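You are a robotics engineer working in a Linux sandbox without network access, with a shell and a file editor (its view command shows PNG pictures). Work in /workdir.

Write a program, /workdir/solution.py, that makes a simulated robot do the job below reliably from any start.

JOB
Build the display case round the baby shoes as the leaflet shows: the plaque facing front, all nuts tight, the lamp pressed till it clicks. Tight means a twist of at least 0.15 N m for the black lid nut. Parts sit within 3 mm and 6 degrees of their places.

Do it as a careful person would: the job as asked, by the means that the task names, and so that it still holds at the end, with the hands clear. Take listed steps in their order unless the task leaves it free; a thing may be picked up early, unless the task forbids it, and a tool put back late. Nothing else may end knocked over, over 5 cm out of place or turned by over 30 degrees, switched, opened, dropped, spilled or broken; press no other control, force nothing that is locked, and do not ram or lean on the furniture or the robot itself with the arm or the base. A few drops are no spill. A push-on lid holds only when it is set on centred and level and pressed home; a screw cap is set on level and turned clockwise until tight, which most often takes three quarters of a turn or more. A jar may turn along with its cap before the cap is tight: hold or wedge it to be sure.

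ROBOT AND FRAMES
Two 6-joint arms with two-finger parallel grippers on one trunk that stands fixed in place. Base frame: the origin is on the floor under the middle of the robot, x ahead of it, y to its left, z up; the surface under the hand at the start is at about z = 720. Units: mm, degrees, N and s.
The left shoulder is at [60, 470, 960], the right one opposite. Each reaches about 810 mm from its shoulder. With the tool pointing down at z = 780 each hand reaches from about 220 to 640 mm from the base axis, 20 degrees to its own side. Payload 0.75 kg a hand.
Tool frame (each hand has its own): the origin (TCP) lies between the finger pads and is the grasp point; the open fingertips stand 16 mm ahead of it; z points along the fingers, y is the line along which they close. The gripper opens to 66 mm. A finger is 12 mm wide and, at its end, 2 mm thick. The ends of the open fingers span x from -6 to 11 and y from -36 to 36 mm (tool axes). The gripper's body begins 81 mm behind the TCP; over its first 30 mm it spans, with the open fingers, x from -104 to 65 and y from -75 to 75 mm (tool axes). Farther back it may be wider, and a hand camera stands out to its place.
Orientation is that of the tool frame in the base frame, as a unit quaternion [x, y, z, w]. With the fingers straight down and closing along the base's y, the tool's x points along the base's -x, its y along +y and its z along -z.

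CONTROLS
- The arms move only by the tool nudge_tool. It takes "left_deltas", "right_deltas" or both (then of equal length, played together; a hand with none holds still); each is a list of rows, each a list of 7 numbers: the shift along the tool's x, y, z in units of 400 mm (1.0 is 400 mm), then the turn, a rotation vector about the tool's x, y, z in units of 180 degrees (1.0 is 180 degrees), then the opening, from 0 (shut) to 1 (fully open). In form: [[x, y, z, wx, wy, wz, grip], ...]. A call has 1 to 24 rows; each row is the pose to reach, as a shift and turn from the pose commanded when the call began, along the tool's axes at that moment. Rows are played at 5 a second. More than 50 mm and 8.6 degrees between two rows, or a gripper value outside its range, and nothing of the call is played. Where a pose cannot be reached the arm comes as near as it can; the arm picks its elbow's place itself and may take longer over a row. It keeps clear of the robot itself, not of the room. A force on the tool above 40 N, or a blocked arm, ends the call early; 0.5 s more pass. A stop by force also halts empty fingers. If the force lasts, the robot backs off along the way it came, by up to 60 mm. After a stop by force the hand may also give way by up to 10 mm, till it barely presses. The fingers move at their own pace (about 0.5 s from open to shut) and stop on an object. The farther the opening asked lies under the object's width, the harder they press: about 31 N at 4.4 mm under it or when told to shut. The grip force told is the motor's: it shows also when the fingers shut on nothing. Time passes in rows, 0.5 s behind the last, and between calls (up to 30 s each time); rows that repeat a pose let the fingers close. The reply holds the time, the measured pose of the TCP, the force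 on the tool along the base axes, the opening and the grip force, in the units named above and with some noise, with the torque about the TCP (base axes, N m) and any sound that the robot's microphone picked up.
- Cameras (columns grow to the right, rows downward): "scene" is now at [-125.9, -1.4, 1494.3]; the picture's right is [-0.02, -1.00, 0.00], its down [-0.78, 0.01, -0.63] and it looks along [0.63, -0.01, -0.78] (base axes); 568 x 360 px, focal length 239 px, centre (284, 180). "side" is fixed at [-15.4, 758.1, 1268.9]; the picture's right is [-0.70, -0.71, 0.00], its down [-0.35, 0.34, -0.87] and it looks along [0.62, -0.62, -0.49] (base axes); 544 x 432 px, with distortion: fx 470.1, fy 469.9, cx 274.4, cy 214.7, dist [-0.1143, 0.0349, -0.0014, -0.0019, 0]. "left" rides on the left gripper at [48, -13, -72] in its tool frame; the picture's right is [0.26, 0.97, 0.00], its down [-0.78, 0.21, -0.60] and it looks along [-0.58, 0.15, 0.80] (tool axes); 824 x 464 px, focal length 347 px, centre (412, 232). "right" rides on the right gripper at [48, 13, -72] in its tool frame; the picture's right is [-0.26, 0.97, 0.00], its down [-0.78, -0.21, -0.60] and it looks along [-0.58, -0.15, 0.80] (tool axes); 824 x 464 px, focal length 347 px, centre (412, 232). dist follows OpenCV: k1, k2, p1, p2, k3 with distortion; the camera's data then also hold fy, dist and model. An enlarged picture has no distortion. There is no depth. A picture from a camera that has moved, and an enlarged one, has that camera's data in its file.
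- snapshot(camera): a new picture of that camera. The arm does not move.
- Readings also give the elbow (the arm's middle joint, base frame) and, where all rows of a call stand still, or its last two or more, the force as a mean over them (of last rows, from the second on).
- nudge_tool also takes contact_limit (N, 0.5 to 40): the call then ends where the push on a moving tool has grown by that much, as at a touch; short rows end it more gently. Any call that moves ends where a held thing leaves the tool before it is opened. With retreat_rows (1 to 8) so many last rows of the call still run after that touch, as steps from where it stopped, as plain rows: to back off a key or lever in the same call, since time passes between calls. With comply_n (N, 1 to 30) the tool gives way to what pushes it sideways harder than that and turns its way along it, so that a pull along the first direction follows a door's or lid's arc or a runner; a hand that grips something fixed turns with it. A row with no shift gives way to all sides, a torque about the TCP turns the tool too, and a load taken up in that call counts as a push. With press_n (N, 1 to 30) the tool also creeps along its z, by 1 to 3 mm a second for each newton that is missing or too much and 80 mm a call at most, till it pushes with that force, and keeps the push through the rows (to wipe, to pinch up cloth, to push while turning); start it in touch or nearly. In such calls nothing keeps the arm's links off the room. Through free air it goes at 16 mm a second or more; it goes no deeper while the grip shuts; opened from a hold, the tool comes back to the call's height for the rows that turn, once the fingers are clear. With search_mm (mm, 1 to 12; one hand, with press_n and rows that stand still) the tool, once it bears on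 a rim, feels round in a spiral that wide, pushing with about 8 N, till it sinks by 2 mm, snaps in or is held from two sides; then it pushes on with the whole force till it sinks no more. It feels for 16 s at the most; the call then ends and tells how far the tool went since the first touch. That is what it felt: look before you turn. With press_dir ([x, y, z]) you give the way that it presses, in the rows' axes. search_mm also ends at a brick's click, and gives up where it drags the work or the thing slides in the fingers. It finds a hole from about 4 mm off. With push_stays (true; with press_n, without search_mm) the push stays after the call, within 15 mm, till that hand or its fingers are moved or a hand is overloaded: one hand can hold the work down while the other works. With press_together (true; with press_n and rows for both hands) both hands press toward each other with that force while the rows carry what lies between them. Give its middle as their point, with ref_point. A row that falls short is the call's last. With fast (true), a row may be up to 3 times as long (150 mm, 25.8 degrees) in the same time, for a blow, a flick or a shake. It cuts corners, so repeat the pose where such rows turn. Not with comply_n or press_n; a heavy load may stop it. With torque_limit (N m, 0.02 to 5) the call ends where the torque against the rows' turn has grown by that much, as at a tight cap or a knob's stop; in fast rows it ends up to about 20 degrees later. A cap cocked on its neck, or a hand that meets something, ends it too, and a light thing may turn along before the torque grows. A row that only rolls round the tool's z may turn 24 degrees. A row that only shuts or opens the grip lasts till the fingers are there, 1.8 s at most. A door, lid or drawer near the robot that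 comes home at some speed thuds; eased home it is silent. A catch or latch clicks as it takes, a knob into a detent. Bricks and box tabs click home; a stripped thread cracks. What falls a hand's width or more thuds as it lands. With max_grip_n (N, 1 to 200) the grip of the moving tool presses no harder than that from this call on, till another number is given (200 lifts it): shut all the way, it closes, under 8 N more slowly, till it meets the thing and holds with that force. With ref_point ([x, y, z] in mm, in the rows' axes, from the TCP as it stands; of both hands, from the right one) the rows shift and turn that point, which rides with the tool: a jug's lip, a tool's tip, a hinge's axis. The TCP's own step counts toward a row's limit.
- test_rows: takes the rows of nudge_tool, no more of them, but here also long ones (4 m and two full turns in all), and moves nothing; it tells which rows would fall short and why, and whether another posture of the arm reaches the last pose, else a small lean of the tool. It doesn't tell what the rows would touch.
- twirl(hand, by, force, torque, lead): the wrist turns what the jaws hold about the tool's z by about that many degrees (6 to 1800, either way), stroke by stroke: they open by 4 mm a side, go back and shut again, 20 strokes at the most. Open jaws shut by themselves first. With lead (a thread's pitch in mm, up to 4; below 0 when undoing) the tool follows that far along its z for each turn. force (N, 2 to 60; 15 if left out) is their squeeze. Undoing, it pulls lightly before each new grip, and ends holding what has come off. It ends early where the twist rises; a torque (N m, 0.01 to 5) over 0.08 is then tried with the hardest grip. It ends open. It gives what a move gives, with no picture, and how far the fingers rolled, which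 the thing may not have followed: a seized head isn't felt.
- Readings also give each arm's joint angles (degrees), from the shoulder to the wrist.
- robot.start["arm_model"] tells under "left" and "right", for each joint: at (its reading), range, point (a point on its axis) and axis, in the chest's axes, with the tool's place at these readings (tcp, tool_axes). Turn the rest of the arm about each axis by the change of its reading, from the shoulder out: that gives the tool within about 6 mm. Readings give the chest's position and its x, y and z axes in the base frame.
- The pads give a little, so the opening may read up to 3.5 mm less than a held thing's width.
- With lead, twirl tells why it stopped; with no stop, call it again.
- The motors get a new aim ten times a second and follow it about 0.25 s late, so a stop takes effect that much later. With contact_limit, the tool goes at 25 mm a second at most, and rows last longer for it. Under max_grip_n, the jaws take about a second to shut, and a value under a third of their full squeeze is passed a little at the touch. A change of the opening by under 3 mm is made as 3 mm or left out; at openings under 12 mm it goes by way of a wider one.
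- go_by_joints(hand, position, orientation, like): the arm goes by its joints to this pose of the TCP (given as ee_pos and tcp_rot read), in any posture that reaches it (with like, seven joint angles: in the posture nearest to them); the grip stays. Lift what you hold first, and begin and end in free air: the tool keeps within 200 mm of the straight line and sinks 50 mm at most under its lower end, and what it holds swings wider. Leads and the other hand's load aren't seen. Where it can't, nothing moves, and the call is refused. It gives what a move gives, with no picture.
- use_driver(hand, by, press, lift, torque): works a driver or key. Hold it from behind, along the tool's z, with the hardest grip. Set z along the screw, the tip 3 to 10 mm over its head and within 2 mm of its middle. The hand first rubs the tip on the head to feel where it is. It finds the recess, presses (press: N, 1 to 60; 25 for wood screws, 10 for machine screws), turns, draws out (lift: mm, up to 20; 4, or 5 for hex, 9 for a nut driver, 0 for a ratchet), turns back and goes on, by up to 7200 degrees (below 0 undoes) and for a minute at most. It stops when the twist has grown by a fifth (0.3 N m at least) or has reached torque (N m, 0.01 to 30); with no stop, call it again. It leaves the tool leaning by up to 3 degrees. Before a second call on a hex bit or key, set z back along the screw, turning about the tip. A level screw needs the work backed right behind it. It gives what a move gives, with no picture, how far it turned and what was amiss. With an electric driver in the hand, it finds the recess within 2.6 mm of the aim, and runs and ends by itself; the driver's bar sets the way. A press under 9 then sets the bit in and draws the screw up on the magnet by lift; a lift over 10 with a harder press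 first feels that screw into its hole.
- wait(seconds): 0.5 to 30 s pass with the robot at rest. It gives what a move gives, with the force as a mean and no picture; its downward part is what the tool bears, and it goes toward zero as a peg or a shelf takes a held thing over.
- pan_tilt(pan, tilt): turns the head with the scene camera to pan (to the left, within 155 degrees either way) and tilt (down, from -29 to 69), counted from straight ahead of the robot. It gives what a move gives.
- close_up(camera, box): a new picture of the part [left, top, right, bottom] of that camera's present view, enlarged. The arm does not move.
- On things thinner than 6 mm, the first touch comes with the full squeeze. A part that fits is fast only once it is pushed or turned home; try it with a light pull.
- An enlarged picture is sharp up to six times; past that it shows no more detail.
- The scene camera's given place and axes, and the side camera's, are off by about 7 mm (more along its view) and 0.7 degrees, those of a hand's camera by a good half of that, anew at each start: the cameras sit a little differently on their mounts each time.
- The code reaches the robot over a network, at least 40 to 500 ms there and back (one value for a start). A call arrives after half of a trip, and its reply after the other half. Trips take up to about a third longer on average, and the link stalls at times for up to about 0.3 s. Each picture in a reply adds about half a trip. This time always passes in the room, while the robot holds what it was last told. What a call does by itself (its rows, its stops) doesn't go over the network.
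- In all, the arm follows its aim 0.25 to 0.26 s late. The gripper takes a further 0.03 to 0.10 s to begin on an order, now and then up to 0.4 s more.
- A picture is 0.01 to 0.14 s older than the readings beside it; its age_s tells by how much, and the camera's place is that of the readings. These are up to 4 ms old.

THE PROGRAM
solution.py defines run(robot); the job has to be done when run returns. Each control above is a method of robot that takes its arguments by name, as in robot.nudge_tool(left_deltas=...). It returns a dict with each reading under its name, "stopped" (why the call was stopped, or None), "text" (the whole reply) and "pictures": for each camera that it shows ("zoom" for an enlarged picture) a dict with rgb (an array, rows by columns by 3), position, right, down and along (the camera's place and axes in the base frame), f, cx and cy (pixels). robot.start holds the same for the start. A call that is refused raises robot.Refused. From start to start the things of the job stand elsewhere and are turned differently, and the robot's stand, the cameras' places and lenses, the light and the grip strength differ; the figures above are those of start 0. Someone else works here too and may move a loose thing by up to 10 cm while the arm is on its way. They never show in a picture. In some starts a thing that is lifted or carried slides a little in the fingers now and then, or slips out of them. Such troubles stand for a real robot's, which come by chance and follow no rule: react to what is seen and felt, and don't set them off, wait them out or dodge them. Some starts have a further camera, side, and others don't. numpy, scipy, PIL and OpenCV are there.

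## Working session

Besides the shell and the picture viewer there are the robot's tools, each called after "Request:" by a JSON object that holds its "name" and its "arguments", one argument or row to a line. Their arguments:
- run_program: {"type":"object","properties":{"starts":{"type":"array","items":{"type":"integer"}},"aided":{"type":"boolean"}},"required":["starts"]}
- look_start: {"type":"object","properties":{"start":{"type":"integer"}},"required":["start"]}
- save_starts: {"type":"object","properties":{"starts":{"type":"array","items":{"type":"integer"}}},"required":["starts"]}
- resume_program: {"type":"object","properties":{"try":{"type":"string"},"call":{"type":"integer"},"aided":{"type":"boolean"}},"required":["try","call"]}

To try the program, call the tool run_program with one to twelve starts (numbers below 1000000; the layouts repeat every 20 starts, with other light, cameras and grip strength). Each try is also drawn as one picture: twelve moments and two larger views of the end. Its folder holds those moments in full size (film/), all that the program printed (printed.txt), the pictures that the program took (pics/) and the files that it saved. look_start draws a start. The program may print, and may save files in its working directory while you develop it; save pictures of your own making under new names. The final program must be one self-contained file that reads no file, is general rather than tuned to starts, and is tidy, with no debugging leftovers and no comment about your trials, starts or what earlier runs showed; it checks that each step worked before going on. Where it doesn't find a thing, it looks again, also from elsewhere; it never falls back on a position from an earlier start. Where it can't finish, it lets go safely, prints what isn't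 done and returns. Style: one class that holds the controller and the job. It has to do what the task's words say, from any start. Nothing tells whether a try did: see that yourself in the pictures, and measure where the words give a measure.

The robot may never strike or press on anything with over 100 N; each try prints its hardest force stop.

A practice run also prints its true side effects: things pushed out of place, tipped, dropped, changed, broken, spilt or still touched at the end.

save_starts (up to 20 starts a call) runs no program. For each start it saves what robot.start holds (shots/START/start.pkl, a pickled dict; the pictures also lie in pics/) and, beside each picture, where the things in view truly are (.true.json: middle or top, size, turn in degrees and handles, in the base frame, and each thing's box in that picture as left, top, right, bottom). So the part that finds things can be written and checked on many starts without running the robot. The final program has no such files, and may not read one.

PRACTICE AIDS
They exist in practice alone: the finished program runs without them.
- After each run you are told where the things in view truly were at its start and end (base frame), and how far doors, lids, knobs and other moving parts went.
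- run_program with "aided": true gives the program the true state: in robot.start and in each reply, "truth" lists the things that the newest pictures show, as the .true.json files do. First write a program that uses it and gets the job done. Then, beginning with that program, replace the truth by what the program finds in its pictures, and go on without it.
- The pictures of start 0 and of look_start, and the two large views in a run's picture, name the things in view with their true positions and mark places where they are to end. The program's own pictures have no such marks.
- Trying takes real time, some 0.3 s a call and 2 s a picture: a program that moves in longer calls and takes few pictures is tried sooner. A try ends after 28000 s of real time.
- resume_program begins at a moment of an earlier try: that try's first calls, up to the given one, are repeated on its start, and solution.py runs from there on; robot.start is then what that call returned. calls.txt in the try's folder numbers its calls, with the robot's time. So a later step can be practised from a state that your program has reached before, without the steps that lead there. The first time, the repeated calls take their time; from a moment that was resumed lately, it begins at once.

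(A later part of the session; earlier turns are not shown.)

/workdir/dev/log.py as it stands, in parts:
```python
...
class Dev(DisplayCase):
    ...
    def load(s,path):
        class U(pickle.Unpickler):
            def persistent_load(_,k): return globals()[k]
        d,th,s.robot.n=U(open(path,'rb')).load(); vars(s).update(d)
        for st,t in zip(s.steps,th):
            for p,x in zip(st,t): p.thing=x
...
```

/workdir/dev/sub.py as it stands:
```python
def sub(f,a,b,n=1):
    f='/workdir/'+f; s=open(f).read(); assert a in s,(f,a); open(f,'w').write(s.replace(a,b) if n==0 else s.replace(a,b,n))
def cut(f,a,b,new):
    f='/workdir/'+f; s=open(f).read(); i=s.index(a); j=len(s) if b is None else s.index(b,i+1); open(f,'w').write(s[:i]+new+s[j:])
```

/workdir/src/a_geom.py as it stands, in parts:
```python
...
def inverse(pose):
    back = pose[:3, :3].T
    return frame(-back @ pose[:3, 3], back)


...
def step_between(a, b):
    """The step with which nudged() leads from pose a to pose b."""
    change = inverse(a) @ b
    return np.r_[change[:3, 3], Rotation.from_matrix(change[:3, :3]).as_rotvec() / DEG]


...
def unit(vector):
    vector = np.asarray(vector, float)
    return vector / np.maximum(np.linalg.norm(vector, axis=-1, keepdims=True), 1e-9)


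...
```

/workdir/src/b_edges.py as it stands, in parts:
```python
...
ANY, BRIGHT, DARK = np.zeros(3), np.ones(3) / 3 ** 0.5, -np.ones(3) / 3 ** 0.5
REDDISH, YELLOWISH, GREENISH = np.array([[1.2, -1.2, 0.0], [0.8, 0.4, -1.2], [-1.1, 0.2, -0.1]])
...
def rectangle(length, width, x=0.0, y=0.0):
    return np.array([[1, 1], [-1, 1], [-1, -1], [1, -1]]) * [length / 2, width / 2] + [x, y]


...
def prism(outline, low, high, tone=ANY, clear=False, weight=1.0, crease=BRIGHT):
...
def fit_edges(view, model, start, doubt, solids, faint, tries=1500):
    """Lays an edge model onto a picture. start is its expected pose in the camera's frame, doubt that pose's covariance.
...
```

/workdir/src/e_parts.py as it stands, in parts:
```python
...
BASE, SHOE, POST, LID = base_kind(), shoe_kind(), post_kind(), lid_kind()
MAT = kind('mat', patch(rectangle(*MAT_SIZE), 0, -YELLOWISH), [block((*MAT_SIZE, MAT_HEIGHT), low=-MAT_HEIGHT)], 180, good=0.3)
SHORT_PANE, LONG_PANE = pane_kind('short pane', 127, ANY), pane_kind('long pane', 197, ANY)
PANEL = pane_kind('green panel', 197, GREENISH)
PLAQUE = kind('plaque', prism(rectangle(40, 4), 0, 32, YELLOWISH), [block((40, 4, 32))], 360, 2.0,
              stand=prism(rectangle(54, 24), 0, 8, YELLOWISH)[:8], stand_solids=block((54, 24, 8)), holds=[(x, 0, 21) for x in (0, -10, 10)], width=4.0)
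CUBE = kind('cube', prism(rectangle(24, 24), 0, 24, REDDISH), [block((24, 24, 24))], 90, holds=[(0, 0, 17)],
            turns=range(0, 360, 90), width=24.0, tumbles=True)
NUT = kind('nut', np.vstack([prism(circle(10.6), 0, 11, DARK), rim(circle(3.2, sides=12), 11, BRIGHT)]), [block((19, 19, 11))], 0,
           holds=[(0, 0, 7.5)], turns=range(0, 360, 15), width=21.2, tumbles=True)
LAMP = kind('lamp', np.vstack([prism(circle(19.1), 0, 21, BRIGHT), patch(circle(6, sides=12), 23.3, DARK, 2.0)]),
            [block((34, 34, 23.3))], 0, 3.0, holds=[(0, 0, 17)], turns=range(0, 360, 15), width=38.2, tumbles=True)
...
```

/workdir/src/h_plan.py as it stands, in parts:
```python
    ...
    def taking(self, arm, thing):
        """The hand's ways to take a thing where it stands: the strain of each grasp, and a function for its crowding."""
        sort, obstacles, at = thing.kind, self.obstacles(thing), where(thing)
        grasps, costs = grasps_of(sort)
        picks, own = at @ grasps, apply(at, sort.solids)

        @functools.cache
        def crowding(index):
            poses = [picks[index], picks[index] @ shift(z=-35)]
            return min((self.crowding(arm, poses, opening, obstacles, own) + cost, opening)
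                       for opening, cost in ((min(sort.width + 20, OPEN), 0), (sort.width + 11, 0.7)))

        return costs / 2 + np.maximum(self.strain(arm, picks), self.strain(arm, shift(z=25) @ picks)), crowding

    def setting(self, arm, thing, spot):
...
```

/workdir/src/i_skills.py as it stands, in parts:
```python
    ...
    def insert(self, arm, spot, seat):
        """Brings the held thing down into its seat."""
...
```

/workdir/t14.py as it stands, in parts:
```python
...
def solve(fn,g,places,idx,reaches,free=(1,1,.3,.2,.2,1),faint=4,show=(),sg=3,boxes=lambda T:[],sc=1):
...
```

```bash
cd /workdir && grep -l "released.*-23.4" runs/01[45]*/log.txt; f=$(grep -l "released.*-23.4" runs/01[45]*/log.txt); grep -B62 "released.*-23.4" $f | grep -v "see.* base" | cut -c1-150
```

```text
runs/015_start178/log.txt
[203 t266]      see left post ok m0.81 n149 [-0.  -0.2 -0.6 -0.1 -0.1  0. ] sd [0.1 0.1 0.1 0.1 0.1 0.1]
[206 t270]   hop 0 aim [0. 0.] landed [ 0.4  0.4 -0.1] F [1.5, -0.6, 1.9]
[207 t271]   lower 78.15 [ 0.   0.8 77.4 -0.   0.2 -0. ] F [0.1, 0.0, 1.3]
[208 t273]   lower 64.42 [ 0.1  0.3 64.8 -0.  -0.  -0.1] F [2.6, -0.8, 2.5]
[209 t274]   lower 50.69 [ 0.1  0.4 50.4 -0.   0.1 -0.1] F [-0.5, 0.1, 1.6]
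[210 t276]   lower 36.96 [ 0.3  0.1 36.7 -0.2 -0.1 -0. ] F [0.8, 0.3, 1.2]
[211 t277]   lower 23.23 [ 0.2 -0.2 23.  -0.2  0.1 -0. ] F [0.6, -0.3, 1.4]
[212 t279]   lower 9.5 [ 0.4 -0.4  9.1 -0.3 -0.1  0. ] F [-0.4, -0.1, 2.2]
[213 t279]      see scene post ok m0.84 n78 [-0.5  1.8 -1.8  0.1  0.2  0.1] sd [0.6 2.3 2.5 0.3 0.2 0.4]
[214 t279]      see left post ok m0.80 n143 [ 0.  -0.1 -0.9 -0.1 -0.2 -0.1] sd [0.1 0.2 0.1 0.1 0.1 0.1]
[217 t282]   hop 0 aim [0. 0.] landed [0.1 0.9 0.1] F [-1.4, 0.0, 0.8]
[218 t284]   lower -2.5 [ 0.3  0.6 -0.8  0.1 -0.   0.2] F [-6.8, 4.4, 5.4]
[219 t284]      see scene post ok m0.81 n70 [ 0.1  0.9 -0.7 -0.1  0.1  0.1] sd [0.6 2.5 2.6 0.3 0.2 0.3]
[220 t284]      see left post ok m0.78 n136 [-0.1 -0.1 -0.9 -0.  -0.1  0.1] sd [0.2 0.2 0.1 0.1 0.1 0.1]
[220 t284] seated [ 0.4  0.4 -1.  -0.   0.1  0.3]
[225 t289]      see scene post ok m0.87 n102 [-0.5  3.2 -3.8 -0.1 -0.1  0.2] sd [0.6 2.6 2.6 0.6 0.2 0.5]
[226 t289]      see left post ok m0.93 n95 [ 0.2 -0.3 -1.1  0.1 -0.  -0.4] sd [0.3 0.4 0.4 0.3 0.2 0.2]
[226 t289] released [-0.4  0.3 -1.  -0.1  0.4  0. ]
[226 t289] PLAN post [ -70.  -105.    -4.5] left tilt -30.0 hold [ 0.   0.  72.5] cost 2.16  
[229 t298]      see left post ok m0.87 n112 [ 1.5 -0.6 -2.3 -0.1 -0.1 -0.9] sd [0.3 0.2 0.6 0.2 0.2 0.3]
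[231 t300]      see left post ok m0.94 n102 [-0.1  0.2 -1.3 -0.1  0.1 -0.1] sd [0.2 0.4 0.4 0.3 0.1 0.2]
[235 t305]   close miss [ 0.   1.1  0.8 -0.2 -0.1  0.2] gap 19.5 force 22.8 True
[237 t307]      see left post ok m0.93 n104 [-0.6 -1.8 -0.1 -1.1  0.1  0.2] sd [1.9 0.2 0.2 0.1 1.3 0.2]
[241 t317]      see scene post ok m0.73 n77 [ 0.3  1.9 -1.2 -0.1 -0.  -0.1] sd [0.2 1.9 2.2 0.3 0.1 0.3]
[242 t317]      see left post ok m0.90 n122 [-1.  -0.2 -1.5  0.  -0.3  0.2] sd [0.6 0.2 0.8 0.1 0.3 0.3]
[242 t317]      see left post ok m0.94 n97 [-0.  -0.1 -0.4  0.1 -0.  -0. ] sd [0.3 0.3 0.2 0.2 0.2 0.2]
[244 t319]      see scene post ok m0.68 n72 [ 0.1  0.7 -0.7 -0.2 -0.   0.1] sd [0.2 1.8 2.2 0.3 0.1 0.3]
[245 t319]      see left post ok m0.90 n128 [-1.2 -0.2 -1.9 -0.1 -0.2  0. ] sd [0.5 0.2 0.7 0.1 0.2 0.3]
[245 t319]      see left post ok m0.94 n97 [-0.  -0.1 -0.4  0.1 -0.   0. ] sd [0.3 0.2 0.2 0.2 0.2 0.2]
[248 t323]   hop 0 aim [0. 0.] landed [ 1.1 -2.8  2.3] F [2.5, -3.1, 5.1]
[249 t324]   lower 82.22 [ 2.1 -6.2 94.1 -1.6 -0.5  0.1] F [2.5, -2.6, 9.8]
[250 t324]      see scene post ok m0.79 n74 [-3.9  2.8 -1.4  0.2  3.1 -0. ] sd [0.2 1.7 2.1 0.3 0.1 0.3]
[251 t324]      see left post ok m0.89 n136 [-1.3 -0.2 -2.  -0.  -0.2  0.1] sd [0.5 0.1 0.6 0.1 0.2 0.2]
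[251 t324]      see left post ok m0.93 n102 [ 0.  -0.  -0.5 -0.1  0.1  0.1] sd [0.3 0.2 0.2 0.1 0.2 0.2]
[254 t328]   hop 0 aim [0. 0.] landed [-12.6   6.5 -20.6] F [1.0, -7.9, 3.2]
[255 t330]   lower -2.5 [-13.    9.2 -20.5   2.7   1.3  -1.4] F [-2.1, -7.3, -5.6]
[256 t330]      see scene post NO m0.47 n38 [ 2.   0.8 -4.1  0.6 -4.  -0.7] sd [0.5 2.1 3.  0.6 0.4 0.7]
[257 t330]      see left post NO m0.36 n26 [ 0.  -2.1  0.  -0.   0.   0.2] sd [0.8 0.1 1.1 0.3 0.4 0.4]
[257 t330]      see left post NO m0.31 n92 [-12.8  -1.4   1.2  -1.1  10.2  -1.2] sd [0.6 0.4 0.4 0.3 0.4 0.3]
[257 t330] seated [ -1.   -0.6 -20.5   2.7   1.5   3.1]
[262 t336]      see scene post ok m0.50 n88 [ 0.2  1.5  2.1 -0.1 -2.7 -0.8] sd [0.3 2.  2.9 0.4 0.2 0.5]
[263 t336]      see left post NO m0.22 n108 [ 0.3  1.2 -2.5 -0.4 -0.3  0.1] sd [0.4 0.3 0.4 0.2 0.3 0.3]
[263 t336] released [ -1.8   0.9 -23.4   0.5   1.9   2.2]
```

```bash
cd /workdir && cat > dev/replay.py <<'E'
import glob,pickle,collections,sys,json,os
exec(compile(''.join(open(f).read() for f in sorted(glob.glob('/workdir/src/[a-e]_*.py'))),'sol','exec'))
np.set_printoptions(precision=1,suppress=True,linewidth=200)
KINDS={k.name:k for k in (BASE,SHOE,POST,LID,MAT,SHORT_PANE,LONG_PANE,PANEL,PLAQUE,CUBE,NUT,LAMP)}
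def kept(pat):
    for d in sorted(glob.glob(f'/workdir/runs/{pat}')):
        if os.path.exists(d+'/kept.pkl'):
            for k in pickle.load(open(d+'/kept.pkl','rb')): k['dir']=d; yield k
def view_of(k):
    f=glob.glob(f"{k['dir']}/pics/{k['n']:03d}_*.png")
    if not f: return None
    return Record(image=np.ascontiguousarray(cv2.imread(f[0])[...,::-1]),f=k['f'],centre=k['centre'])
E
cat > /tmp/t.py <<'E'
exec(open('/workdir/dev/replay.py').read())
R=collections.defaultdict(list)
for k in kept('01[45]_*'):
    if not k['ok']: continue
    s=step_between(k['start'],k['pose']); ray=unit(-inverse(k['start'])[:3,3]+KINDS.get(k['name'],BASE).solids.mean((0,1)))
    R[k['name'],'head' if k['cam']=='scene' else 'hand',k['held']].append((s@np.linalg.solve(k['prior'],s),s[:3]@ray,k['match']))
for k in sorted(R):
    v=np.array(R[k]); print(k,len(v),'surprise 50/90/98',np.percentile(v[:,0],[50,90,98]),'along ray',np.round(np.median(v[:,1]),2),'match',np.round(np.percentile(v[:,2],[5,50]),2).tolist())
E
python3 /tmp/t.py
```

```text
('base', 'hand', False) 816 surprise 50/90/98 [ 1.6  5.4 12.8] along ray -0.13 match [0.49, 0.73]
('base', 'head', False) 628 surprise 50/90/98 [0.8 2.3 9.6] along ray 0.68 match [0.59, 0.71]
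('cube', 'hand', False) 24 surprise 50/90/98 [1.4 3.7 9.9] along ray 1.44 match [0.59, 0.77]
('cube', 'hand', True) 22 surprise 50/90/98 [ 1.6  5.6 15.5] along ray 0.91 match [0.47, 0.57]
('cube', 'head', False) 7 surprise 50/90/98 [1.2 1.6 1.7] along ray 6.19 match [0.61, 0.8]
('cube', 'head', True) 14 surprise 50/90/98 [1.8 3.4 4.6] along ray 7.52 match [0.47, 0.61]
('fingers', 'hand', False) 64 surprise 50/90/98 [1.  4.7 6.7] along ray -0.01 match [0.78, 0.94]
('green panel', 'hand', False) 16 surprise 50/90/98 [10.3 27.3 32.1] along ray 0.66 match [0.49, 0.61]
('green panel', 'hand', True) 36 surprise 50/90/98 [ 6.1 11.7 14.3] along ray 0.76 match [0.47, 0.64]
('green panel', 'head', False) 5 surprise 50/90/98 [ 1.4 10.8 15. ] along ray 0.01 match [0.52, 0.87]
('green panel', 'head', True) 34 surprise 50/90/98 [ 2.4 25.2 33.5] along ray -1.03 match [0.82, 0.89]
('lamp', 'hand', False) 8 surprise 50/90/98 [ 8.9 51.2 74.8] along ray -1.06 match [0.62, 0.85]
('lamp', 'hand', True) 4 surprise 50/90/98 [1.3 3.6 4.3] along ray -0.87 match [0.53, 0.6]
('lamp', 'head', False) 1 surprise 50/90/98 [3.3 3.3 3.3] along ray 9.86 match [0.77, 0.77]
('lamp', 'head', True) 2 surprise 50/90/98 [2.3 2.6 2.7] along ray 0.12 match [0.64, 0.65]
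('lid', 'hand', False) 26 surprise 50/90/98 [ 3.  11.  18.3] along ray -0.29 match [0.65, 0.78]
('lid', 'hand', True) 35 surprise 50/90/98 [ 2.9  7.3 10.6] along ray 0.16 match [0.45, 0.68]
('lid', 'head', False) 10 surprise 50/90/98 [0.6 2.2 2.9] along ray -0.18 match [0.74, 0.77]
('lid', 'head', True) 27 surprise 50/90/98 [ 3.  12.3 20.4] along ray -0.49 match [0.39, 0.75]
('long pane', 'hand', False) 24 surprise 50/90/98 [ 3.8 10.5 31.6] along ray -0.47 match [0.51, 0.65]
('long pane', 'hand', True) 62 surprise 50/90/98 [ 3.7  9.6 20.6] along ray 0.09 match [0.6, 0.71]
('long pane', 'head', False) 8 surprise 50/90/98 [ 0.9 11.5 21.7] along ray -0.03 match [0.57, 0.7]
('long pane', 'head', True) 54 surprise 50/90/98 [ 3.4 11.9 22.1] along ray -0.47 match [0.59, 0.67]
('nut', 'hand', False) 32 surprise 50/90/98 [ 5.1 10.6 16.3] along ray -2.79 match [0.53, 0.78]
('nut', 'hand', True) 79 surprise 50/90/98 [ 2.9 14.4 37.4] along ray -0.57 match [0.46, 0.57]
('nut', 'head', False) 7 surprise 50/90/98 [1.7 4.  5.5] along ray -6.57 match [0.87, 0.89]
('nut', 'head', True) 22 surprise 50/90/98 [0.6 2.9 4.7] along ray 0.86 match [0.5, 0.72]
('plaque', 'hand', False) 24 surprise 50/90/98 [ 3.4 12.6 15.5] along ray 0.33 match [0.55, 0.81]
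('plaque', 'hand', True) 32 surprise 50/90/98 [1.9 5.7 7.3] along ray 1.17 match [0.6, 0.8]
('plaque', 'head', False) 8 surprise 50/90/98 [0.2 1.4 3.1] along ray 2.31 match [0.82, 0.88]
('plaque', 'head', True) 19 surprise 50/90/98 [1.1 5.5 8. ] along ray 2.95 match [0.66, 0.81]
('post', 'hand', False) 468 surprise 50/90/98 [ 2.6  7.7 11.9] along ray 0.73 match [0.57, 0.83]
('post', 'hand', True) 159 surprise 50/90/98 [0.9 2.7 4.5] along ray 0.33 match [0.68, 0.84]
('post', 'head', False) 141 surprise 50/90/98 [1.4 3.7 5.8] along ray 3.46 match [0.72, 0.86]
('post', 'head', True) 105 surprise 50/90/98 [1.3 3.6 6.5] along ray 2.39 match [0.71, 0.81]
('shoe', 'hand', False) 48 surprise 50/90/98 [2.4 4.5 6.4] along ray -0.44 match [0.64, 0.72]
('shoe', 'hand', True) 65 surprise 50/90/98 [ 2.1  5.5 15.8] along ray 0.01 match [0.45, 0.52]
('shoe', 'head', False) 16 surprise 50/90/98 [1.5 2.8 3. ] along ray 1.64 match [0.76, 0.78]
('shoe', 'head', True) 49 surprise 50/90/98 [ 1.2  6.7 13.6] along ray 1.02 match [0.63, 0.71]
('short pane', 'hand', False) 48 surprise 50/90/98 [ 2.4  8.7 11.9] along ray 0.11 match [0.54, 0.66]
('short pane', 'hand', True) 126 surprise 50/90/98 [ 2.3  7.2 16.8] along ray 0.49 match [0.67, 0.78]
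('short pane', 'head', False) 13 surprise 50/90/98 [ 0.2  5.4 10.1] along ray 0.08 match [0.55, 0.82]
('short pane', 'head', True) 72 surprise 50/90/98 [ 1.1  5.1 15.1] along ray 0.11 match [0.62, 0.73]
```

```bash
cd /workdir && cat > /tmp/t.py <<'E'
exec(open('/workdir/dev/replay.py').read())
M={'old':prism(rectangle(197,4),0,75,GREENISH),'anycrease':PANEL.model,'any':prism(rectangle(197,4),0,75,ANY,crease=ANY)}
R=collections.defaultdict(list)
for k in kept('01[45]_*'):
    if k['name']!='green panel' or k['cam']=='scene' or k['n']>480: continue
    v=view_of(k); line=f"{k['dir'][-3:]} {k['n']} {int(k['held'])}"
    for name,m in M.items():
        f=fit_edges(v,m,k['start'],k['prior'],k['solids'].astype(float),4.0)
        if f.shown>0: R[name,k['held']].append((f.match,f.surprise)); line+=f" | {f.match:.2f} n{f.shown:.0f} {f.step}"
    if k['dir'][-3:] in('174','170'): print(line)
for k in R: print(k,np.round(np.percentile(R[k],[10,50,90],axis=0).T,2).tolist())
E
python3 /tmp/t.py
```

```text
Traceback (most recent call last):
  File "/tmp/t.py", line 8, in <module>
    f=fit_edges(v,m,k['start'],k['prior'],k['solids'].astype(float),4.0)
  File "sol", line 290, in fit_edges
AttributeError: 'NoneType' object has no attribute 'f'
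```

```bash
cd /workdir && ls runs/014_start145/pics | head -20 | tr '\n' ' '; ls runs/014_start145/pics | wc -l; ls runs/014_start145/ov | head -5; ls runs/015_start174/pics | sed -n '100,110p'; ls runs/015_start174/ov | sed -n '42,48p'; du -sh runs/015_start174 runs; df -h /workdir | tail -1
```

```text
000_left.json 000_left.png 000_right.json 000_right.png 000_scene.json 000_scene.png 000_side.json 000_side.png 005_scene.json 005_scene.png 006_zoom.json 006_zoom.png 007_zoom.json 007_zoom.png 008_zoom.json 008_zoom.png 009_zoom.json 009_zoom.png 010_zoom.json 010_zoom.png 388
0012.jpg
0014.jpg
0016.jpg
0019.jpg
0022.jpg
125_right.png
130_right.json
130_right.png
133_zoom.json
133_zoom.png
134_right.json
134_right.png
136_zoom.json
136_zoom.png
137_right.json
137_right.png
0113.jpg
0115.jpg
0116.jpg
0121.jpg
0122.jpg
0127.jpg
0128.jpg
116M	runs/015_start174
1.8G	runs
/dev/vda        252G  3.6G   78G   5% /
```

```bash
cd /workdir && python3 - <<'E'
import sys; sys.path.insert(0,'dev')
from sub import sub,cut
cut('dev/replay.py','def view_of',None,'''@functools.cache
def pics(d):
    calls=[int(l.split()[0]) for l in open(d+'/calls.txt') if l.split()[-1] in('snapshot','close_up')]
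    files=sorted((f for f in glob.glob(d+'/pics/*.png') if not os.path.basename(f).startswith('000')),key=lambda f:int(os.path.basename(f).split('_')[0]))
    return dict(zip(calls,files))
def view_of(k):
    return Record(image=np.ascontiguousarray(cv2.imread(pics(k['dir'])[k['n']])[...,::-1]),f=k['f'],centre=k['centre'])
''')
E
head -14 runs/015_start174/calls.txt; python3 /tmp/t.py
```

```text
1 2.1 s go_by_joints
2 3.7 s go_by_joints
3 5.0 s pan_tilt
4 5.2 s snapshot
5 5.5 s close_up
6 5.9 s close_up
7 6.2 s close_up
8 6.5 s close_up
9 6.8 s close_up
10 7.1 s close_up
11 20.1 s nudge_tool
12 20.3 s snapshot
13 23.1 s nudge_tool
14 23.3 s snapshot
170 313 0 | 0.68 n74 [-0.8  2.5 -0.3  1.2 -0.1  0.1] | 0.75 n74 [-0.5  2.5  0.4  1.3 -0.2  0.3] | 0.80 n74 [-1.1  1.  -1.   0.7  0.  -0. ]
170 315 0 | 0.78 n112 [-1.9  5.1 -1.9  3.7 -4.6 -0.2] | 0.86 n110 [-0.6  5.   0.6  3.8 -1.8  0.1] | 0.87 n107 [-2.1 -1.  -0.9 -0.5  1.3 -0. ]
170 320 1 | 0.77 n61 [-3.1  0.1 -1.6 -0.5  3.  -0.2] | 0.76 n62 [-3.1  0.1 -1.6 -0.5  3.  -0.2] | 0.85 n60 [-3.3  0.1 -1.9 -0.6  3.1 -0.2]
170 323 1 | 0.65 n66 [-0.1  0.2 -2.2  0.3 -0.1 -0. ] | 0.65 n66 [-0.1  0.2 -2.2  0.3 -0.1 -0. ] | 0.77 n66 [-0.1  0.1 -2.2  0.3 -0.1 -0. ]
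170 326 1 | 0.63 n65 [ 0.   0.2 -1.   0.1 -0.1  0. ] | 0.63 n65 [ 0.   0.2 -1.   0.1 -0.1  0. ] | 0.73 n65 [ 0.   0.1 -1.1  0.  -0.1  0. ]
170 331 1 | 0.64 n65 [ 0.   0.2 -0.8  0.1 -0.   0. ] | 0.64 n65 [ 0.   0.2 -0.7  0.1 -0.   0. ] | 0.74 n65 [ 0.   0.1 -0.8  0.  -0.1  0. ]
170 336 1 | 0.65 n65 [ 0.   0.2 -0.7  0.1 -0.   0. ] | 0.65 n65 [ 0.   0.2 -0.7  0.1 -0.   0. ] | 0.72 n65 [ 0.   0.1 -0.7  0.  -0.1  0.1]
170 344 1 | 0.51 n66 [ 0.3 -0.6 -0.5 -0.6 -0.3  0.1] | 0.51 n66 [ 0.3 -0.6 -0.5 -0.6 -0.3  0.1] | 0.69 n65 [ 0.3  0.  -0.5 -0.1 -0.3  0.2]
170 350 0 | 0.65 n84 [ 0.  -0.7  0.1 -0.8  0.3 -0.4] | 0.64 n84 [ 0.  -0.7  0.2 -0.7  0.3 -0.4] | 0.66 n65 [ 0.1  0.2 -0.5 -0.1 -0.1 -0.1]
174 282 0 | 0.59 n94 [ 0.7 -0.7 -0.5  0.2 -0.1  0.2] | 0.60 n94 [ 0.7 -0.7 -0.3  0.2 -0.1  0.3] | 0.78 n94 [ 0.6  1.1 -0.4  1.5 -0.1  0.1]
174 284 0 | 0.70 n133 [10.1 -6.2 -6.1 -4.1 -0.7 -0.1] | 0.82 n144 [-0.1 -5.7  0.6 -4.5 -0.7 -0.1] | 0.83 n149 [-0.3  1.8  1.   1.2  0.  -0.2]
174 289 1 | 0.80 n70 [ 0.4 -0.1 -0.5  1.3 -0.3  0. ] | 0.79 n70 [ 0.4 -0.1 -0.5  1.3 -0.4  0. ] | 0.81 n70 [ 0.5 -0.1 -0.4  1.3 -0.5  0.1]
174 292 1 | 0.48 n38 [-1.9  0.8 -5.2  1.1  1.9 -0.1] | 0.51 n42 [-3.8  1.2  1.1  0.4  4.4 -0.8] | 0.76 n37 [ 3.5  1.5  1.1  0.7 -3.7  0.2]
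174 295 1 | 0.63 n97 [ 3.7  0.2 -4.3  0.5 -3.4  1. ] | 0.46 n40 [-0.7  0.6  1.6 -0.2  1.  -0.1] | 0.81 n39 [ 4.   1.4  0.8  0.6 -4.2  0.2]
174 300 1 | 0.49 n38 [-0.6  0.9 -1.5  0.9  0.6 -0.2] | 0.62 n90 [ 7.6  0.7  3.2 -0.2 -9.2  2.2] | 0.71 n39 [-1.8  1.  -1.7  1.   1.8 -0.5]
174 305 1 | 0.58 n100 [ 0.7  1.7 -2.   1.5 -0.6  0.2] | 0.58 n88 [  7.9   1.3   3.5   0.2 -10.3   2.7] | 0.79 n39 [ 3.3  1.3  3.7  0.4 -3.1 -0.3]
174 310 1 | 0.48 n38 [-0.   0.  -0.2  0.1  0.1 -0.1] | 0.46 n38 [-0.   0.  -0.2  0.1  0.  -0.1] | 0.72 n38 [-0.   0.1 -0.2  0.1  0.1 -0.1]
174 315 1 | 0.48 n38 [ 0.   0.2 -0.1  0.2 -0.   0.1] | 0.46 n38 [ 0.1  0.2 -0.1  0.2 -0.   0.1] | 0.72 n38 [ 0.   0.2 -0.1  0.3  0.  -0. ]
174 318 1 | 0.44 n40 [ 0.1  0.5  0.2  0.6 -0.1  0.1] | 0.38 n44 [-0.4  0.5  1.   0.4  0.4  0.3] | 0.82 n43 [-0.7  0.9  5.7 -0.1  1.4 -0.4]
174 324 0 | 0.33 n151 [ 0.4  0.8  1.3 -0.1  0.3 -0.7] | 0.35 n115 [-0.   1.6 -1.2 -1.9  0.6 -0.2] | 0.43 n152 [ 0.   0.6  1.6 -0.4  0.3 -0.1]
('old', False) [[0.44, 0.59, 0.7], [2.02, 8.43, 26.39]]
('anycrease', False) [[0.36, 0.61, 0.83], [2.85, 6.08, 11.56]]
('any', False) [[0.62, 0.78, 0.87], [1.12, 3.1, 19.09]]
('old', True) [[0.48, 0.63, 0.8], [1.6, 5.43, 10.98]]
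('anycrease', True) [[0.46, 0.64, 0.8], [1.58, 6.58, 11.77]]
('any', True) [[0.69, 0.76, 0.84], [1.99, 6.31, 11.17]]
```

```bash
cd /workdir && ls && wc -l src/*.py dev/*.py
```

```text
E.pkl
build.py
dev
dev.py
exp_common.py
kin.py
lib.py
m0.py
mont.py
old
pics
runs
shots
solution.py
src
src_old1
start0
t1.py
t10.py
t11.py
t12.py
t13.py
t14.py
t15.py
t16.py
t17.py
t18.py
t19.py
t2.py
t3.py
t4.py
t5.py
t6.py
t7.py
t8.py
t9.py
v1.py
v2.py
v3.py
v4.py
x.py
x2.py
   144 src/a_geom.py
   191 src/b_edges.py
    77 src/c_arm.py
    82 src/d_views.py
   138 src/e_parts.py
   228 src/f_filter.py
   145 src/g_motion.py
   119 src/h_plan.py
   258 src/i_skills.py
    54 dev/ctl.py
    44 dev/fake.py
    12 dev/hops.py
    77 dev/log.py
     3 dev/r1.py
    56 dev/r2.py
    15 dev/r3.py
    15 dev/replay.py
    19 dev/sheet.py
    17 dev/stiff.py
     4 dev/sub.py
    30 dev/test_plan.py
    26 dev/test_survey.py
  1754 total
```

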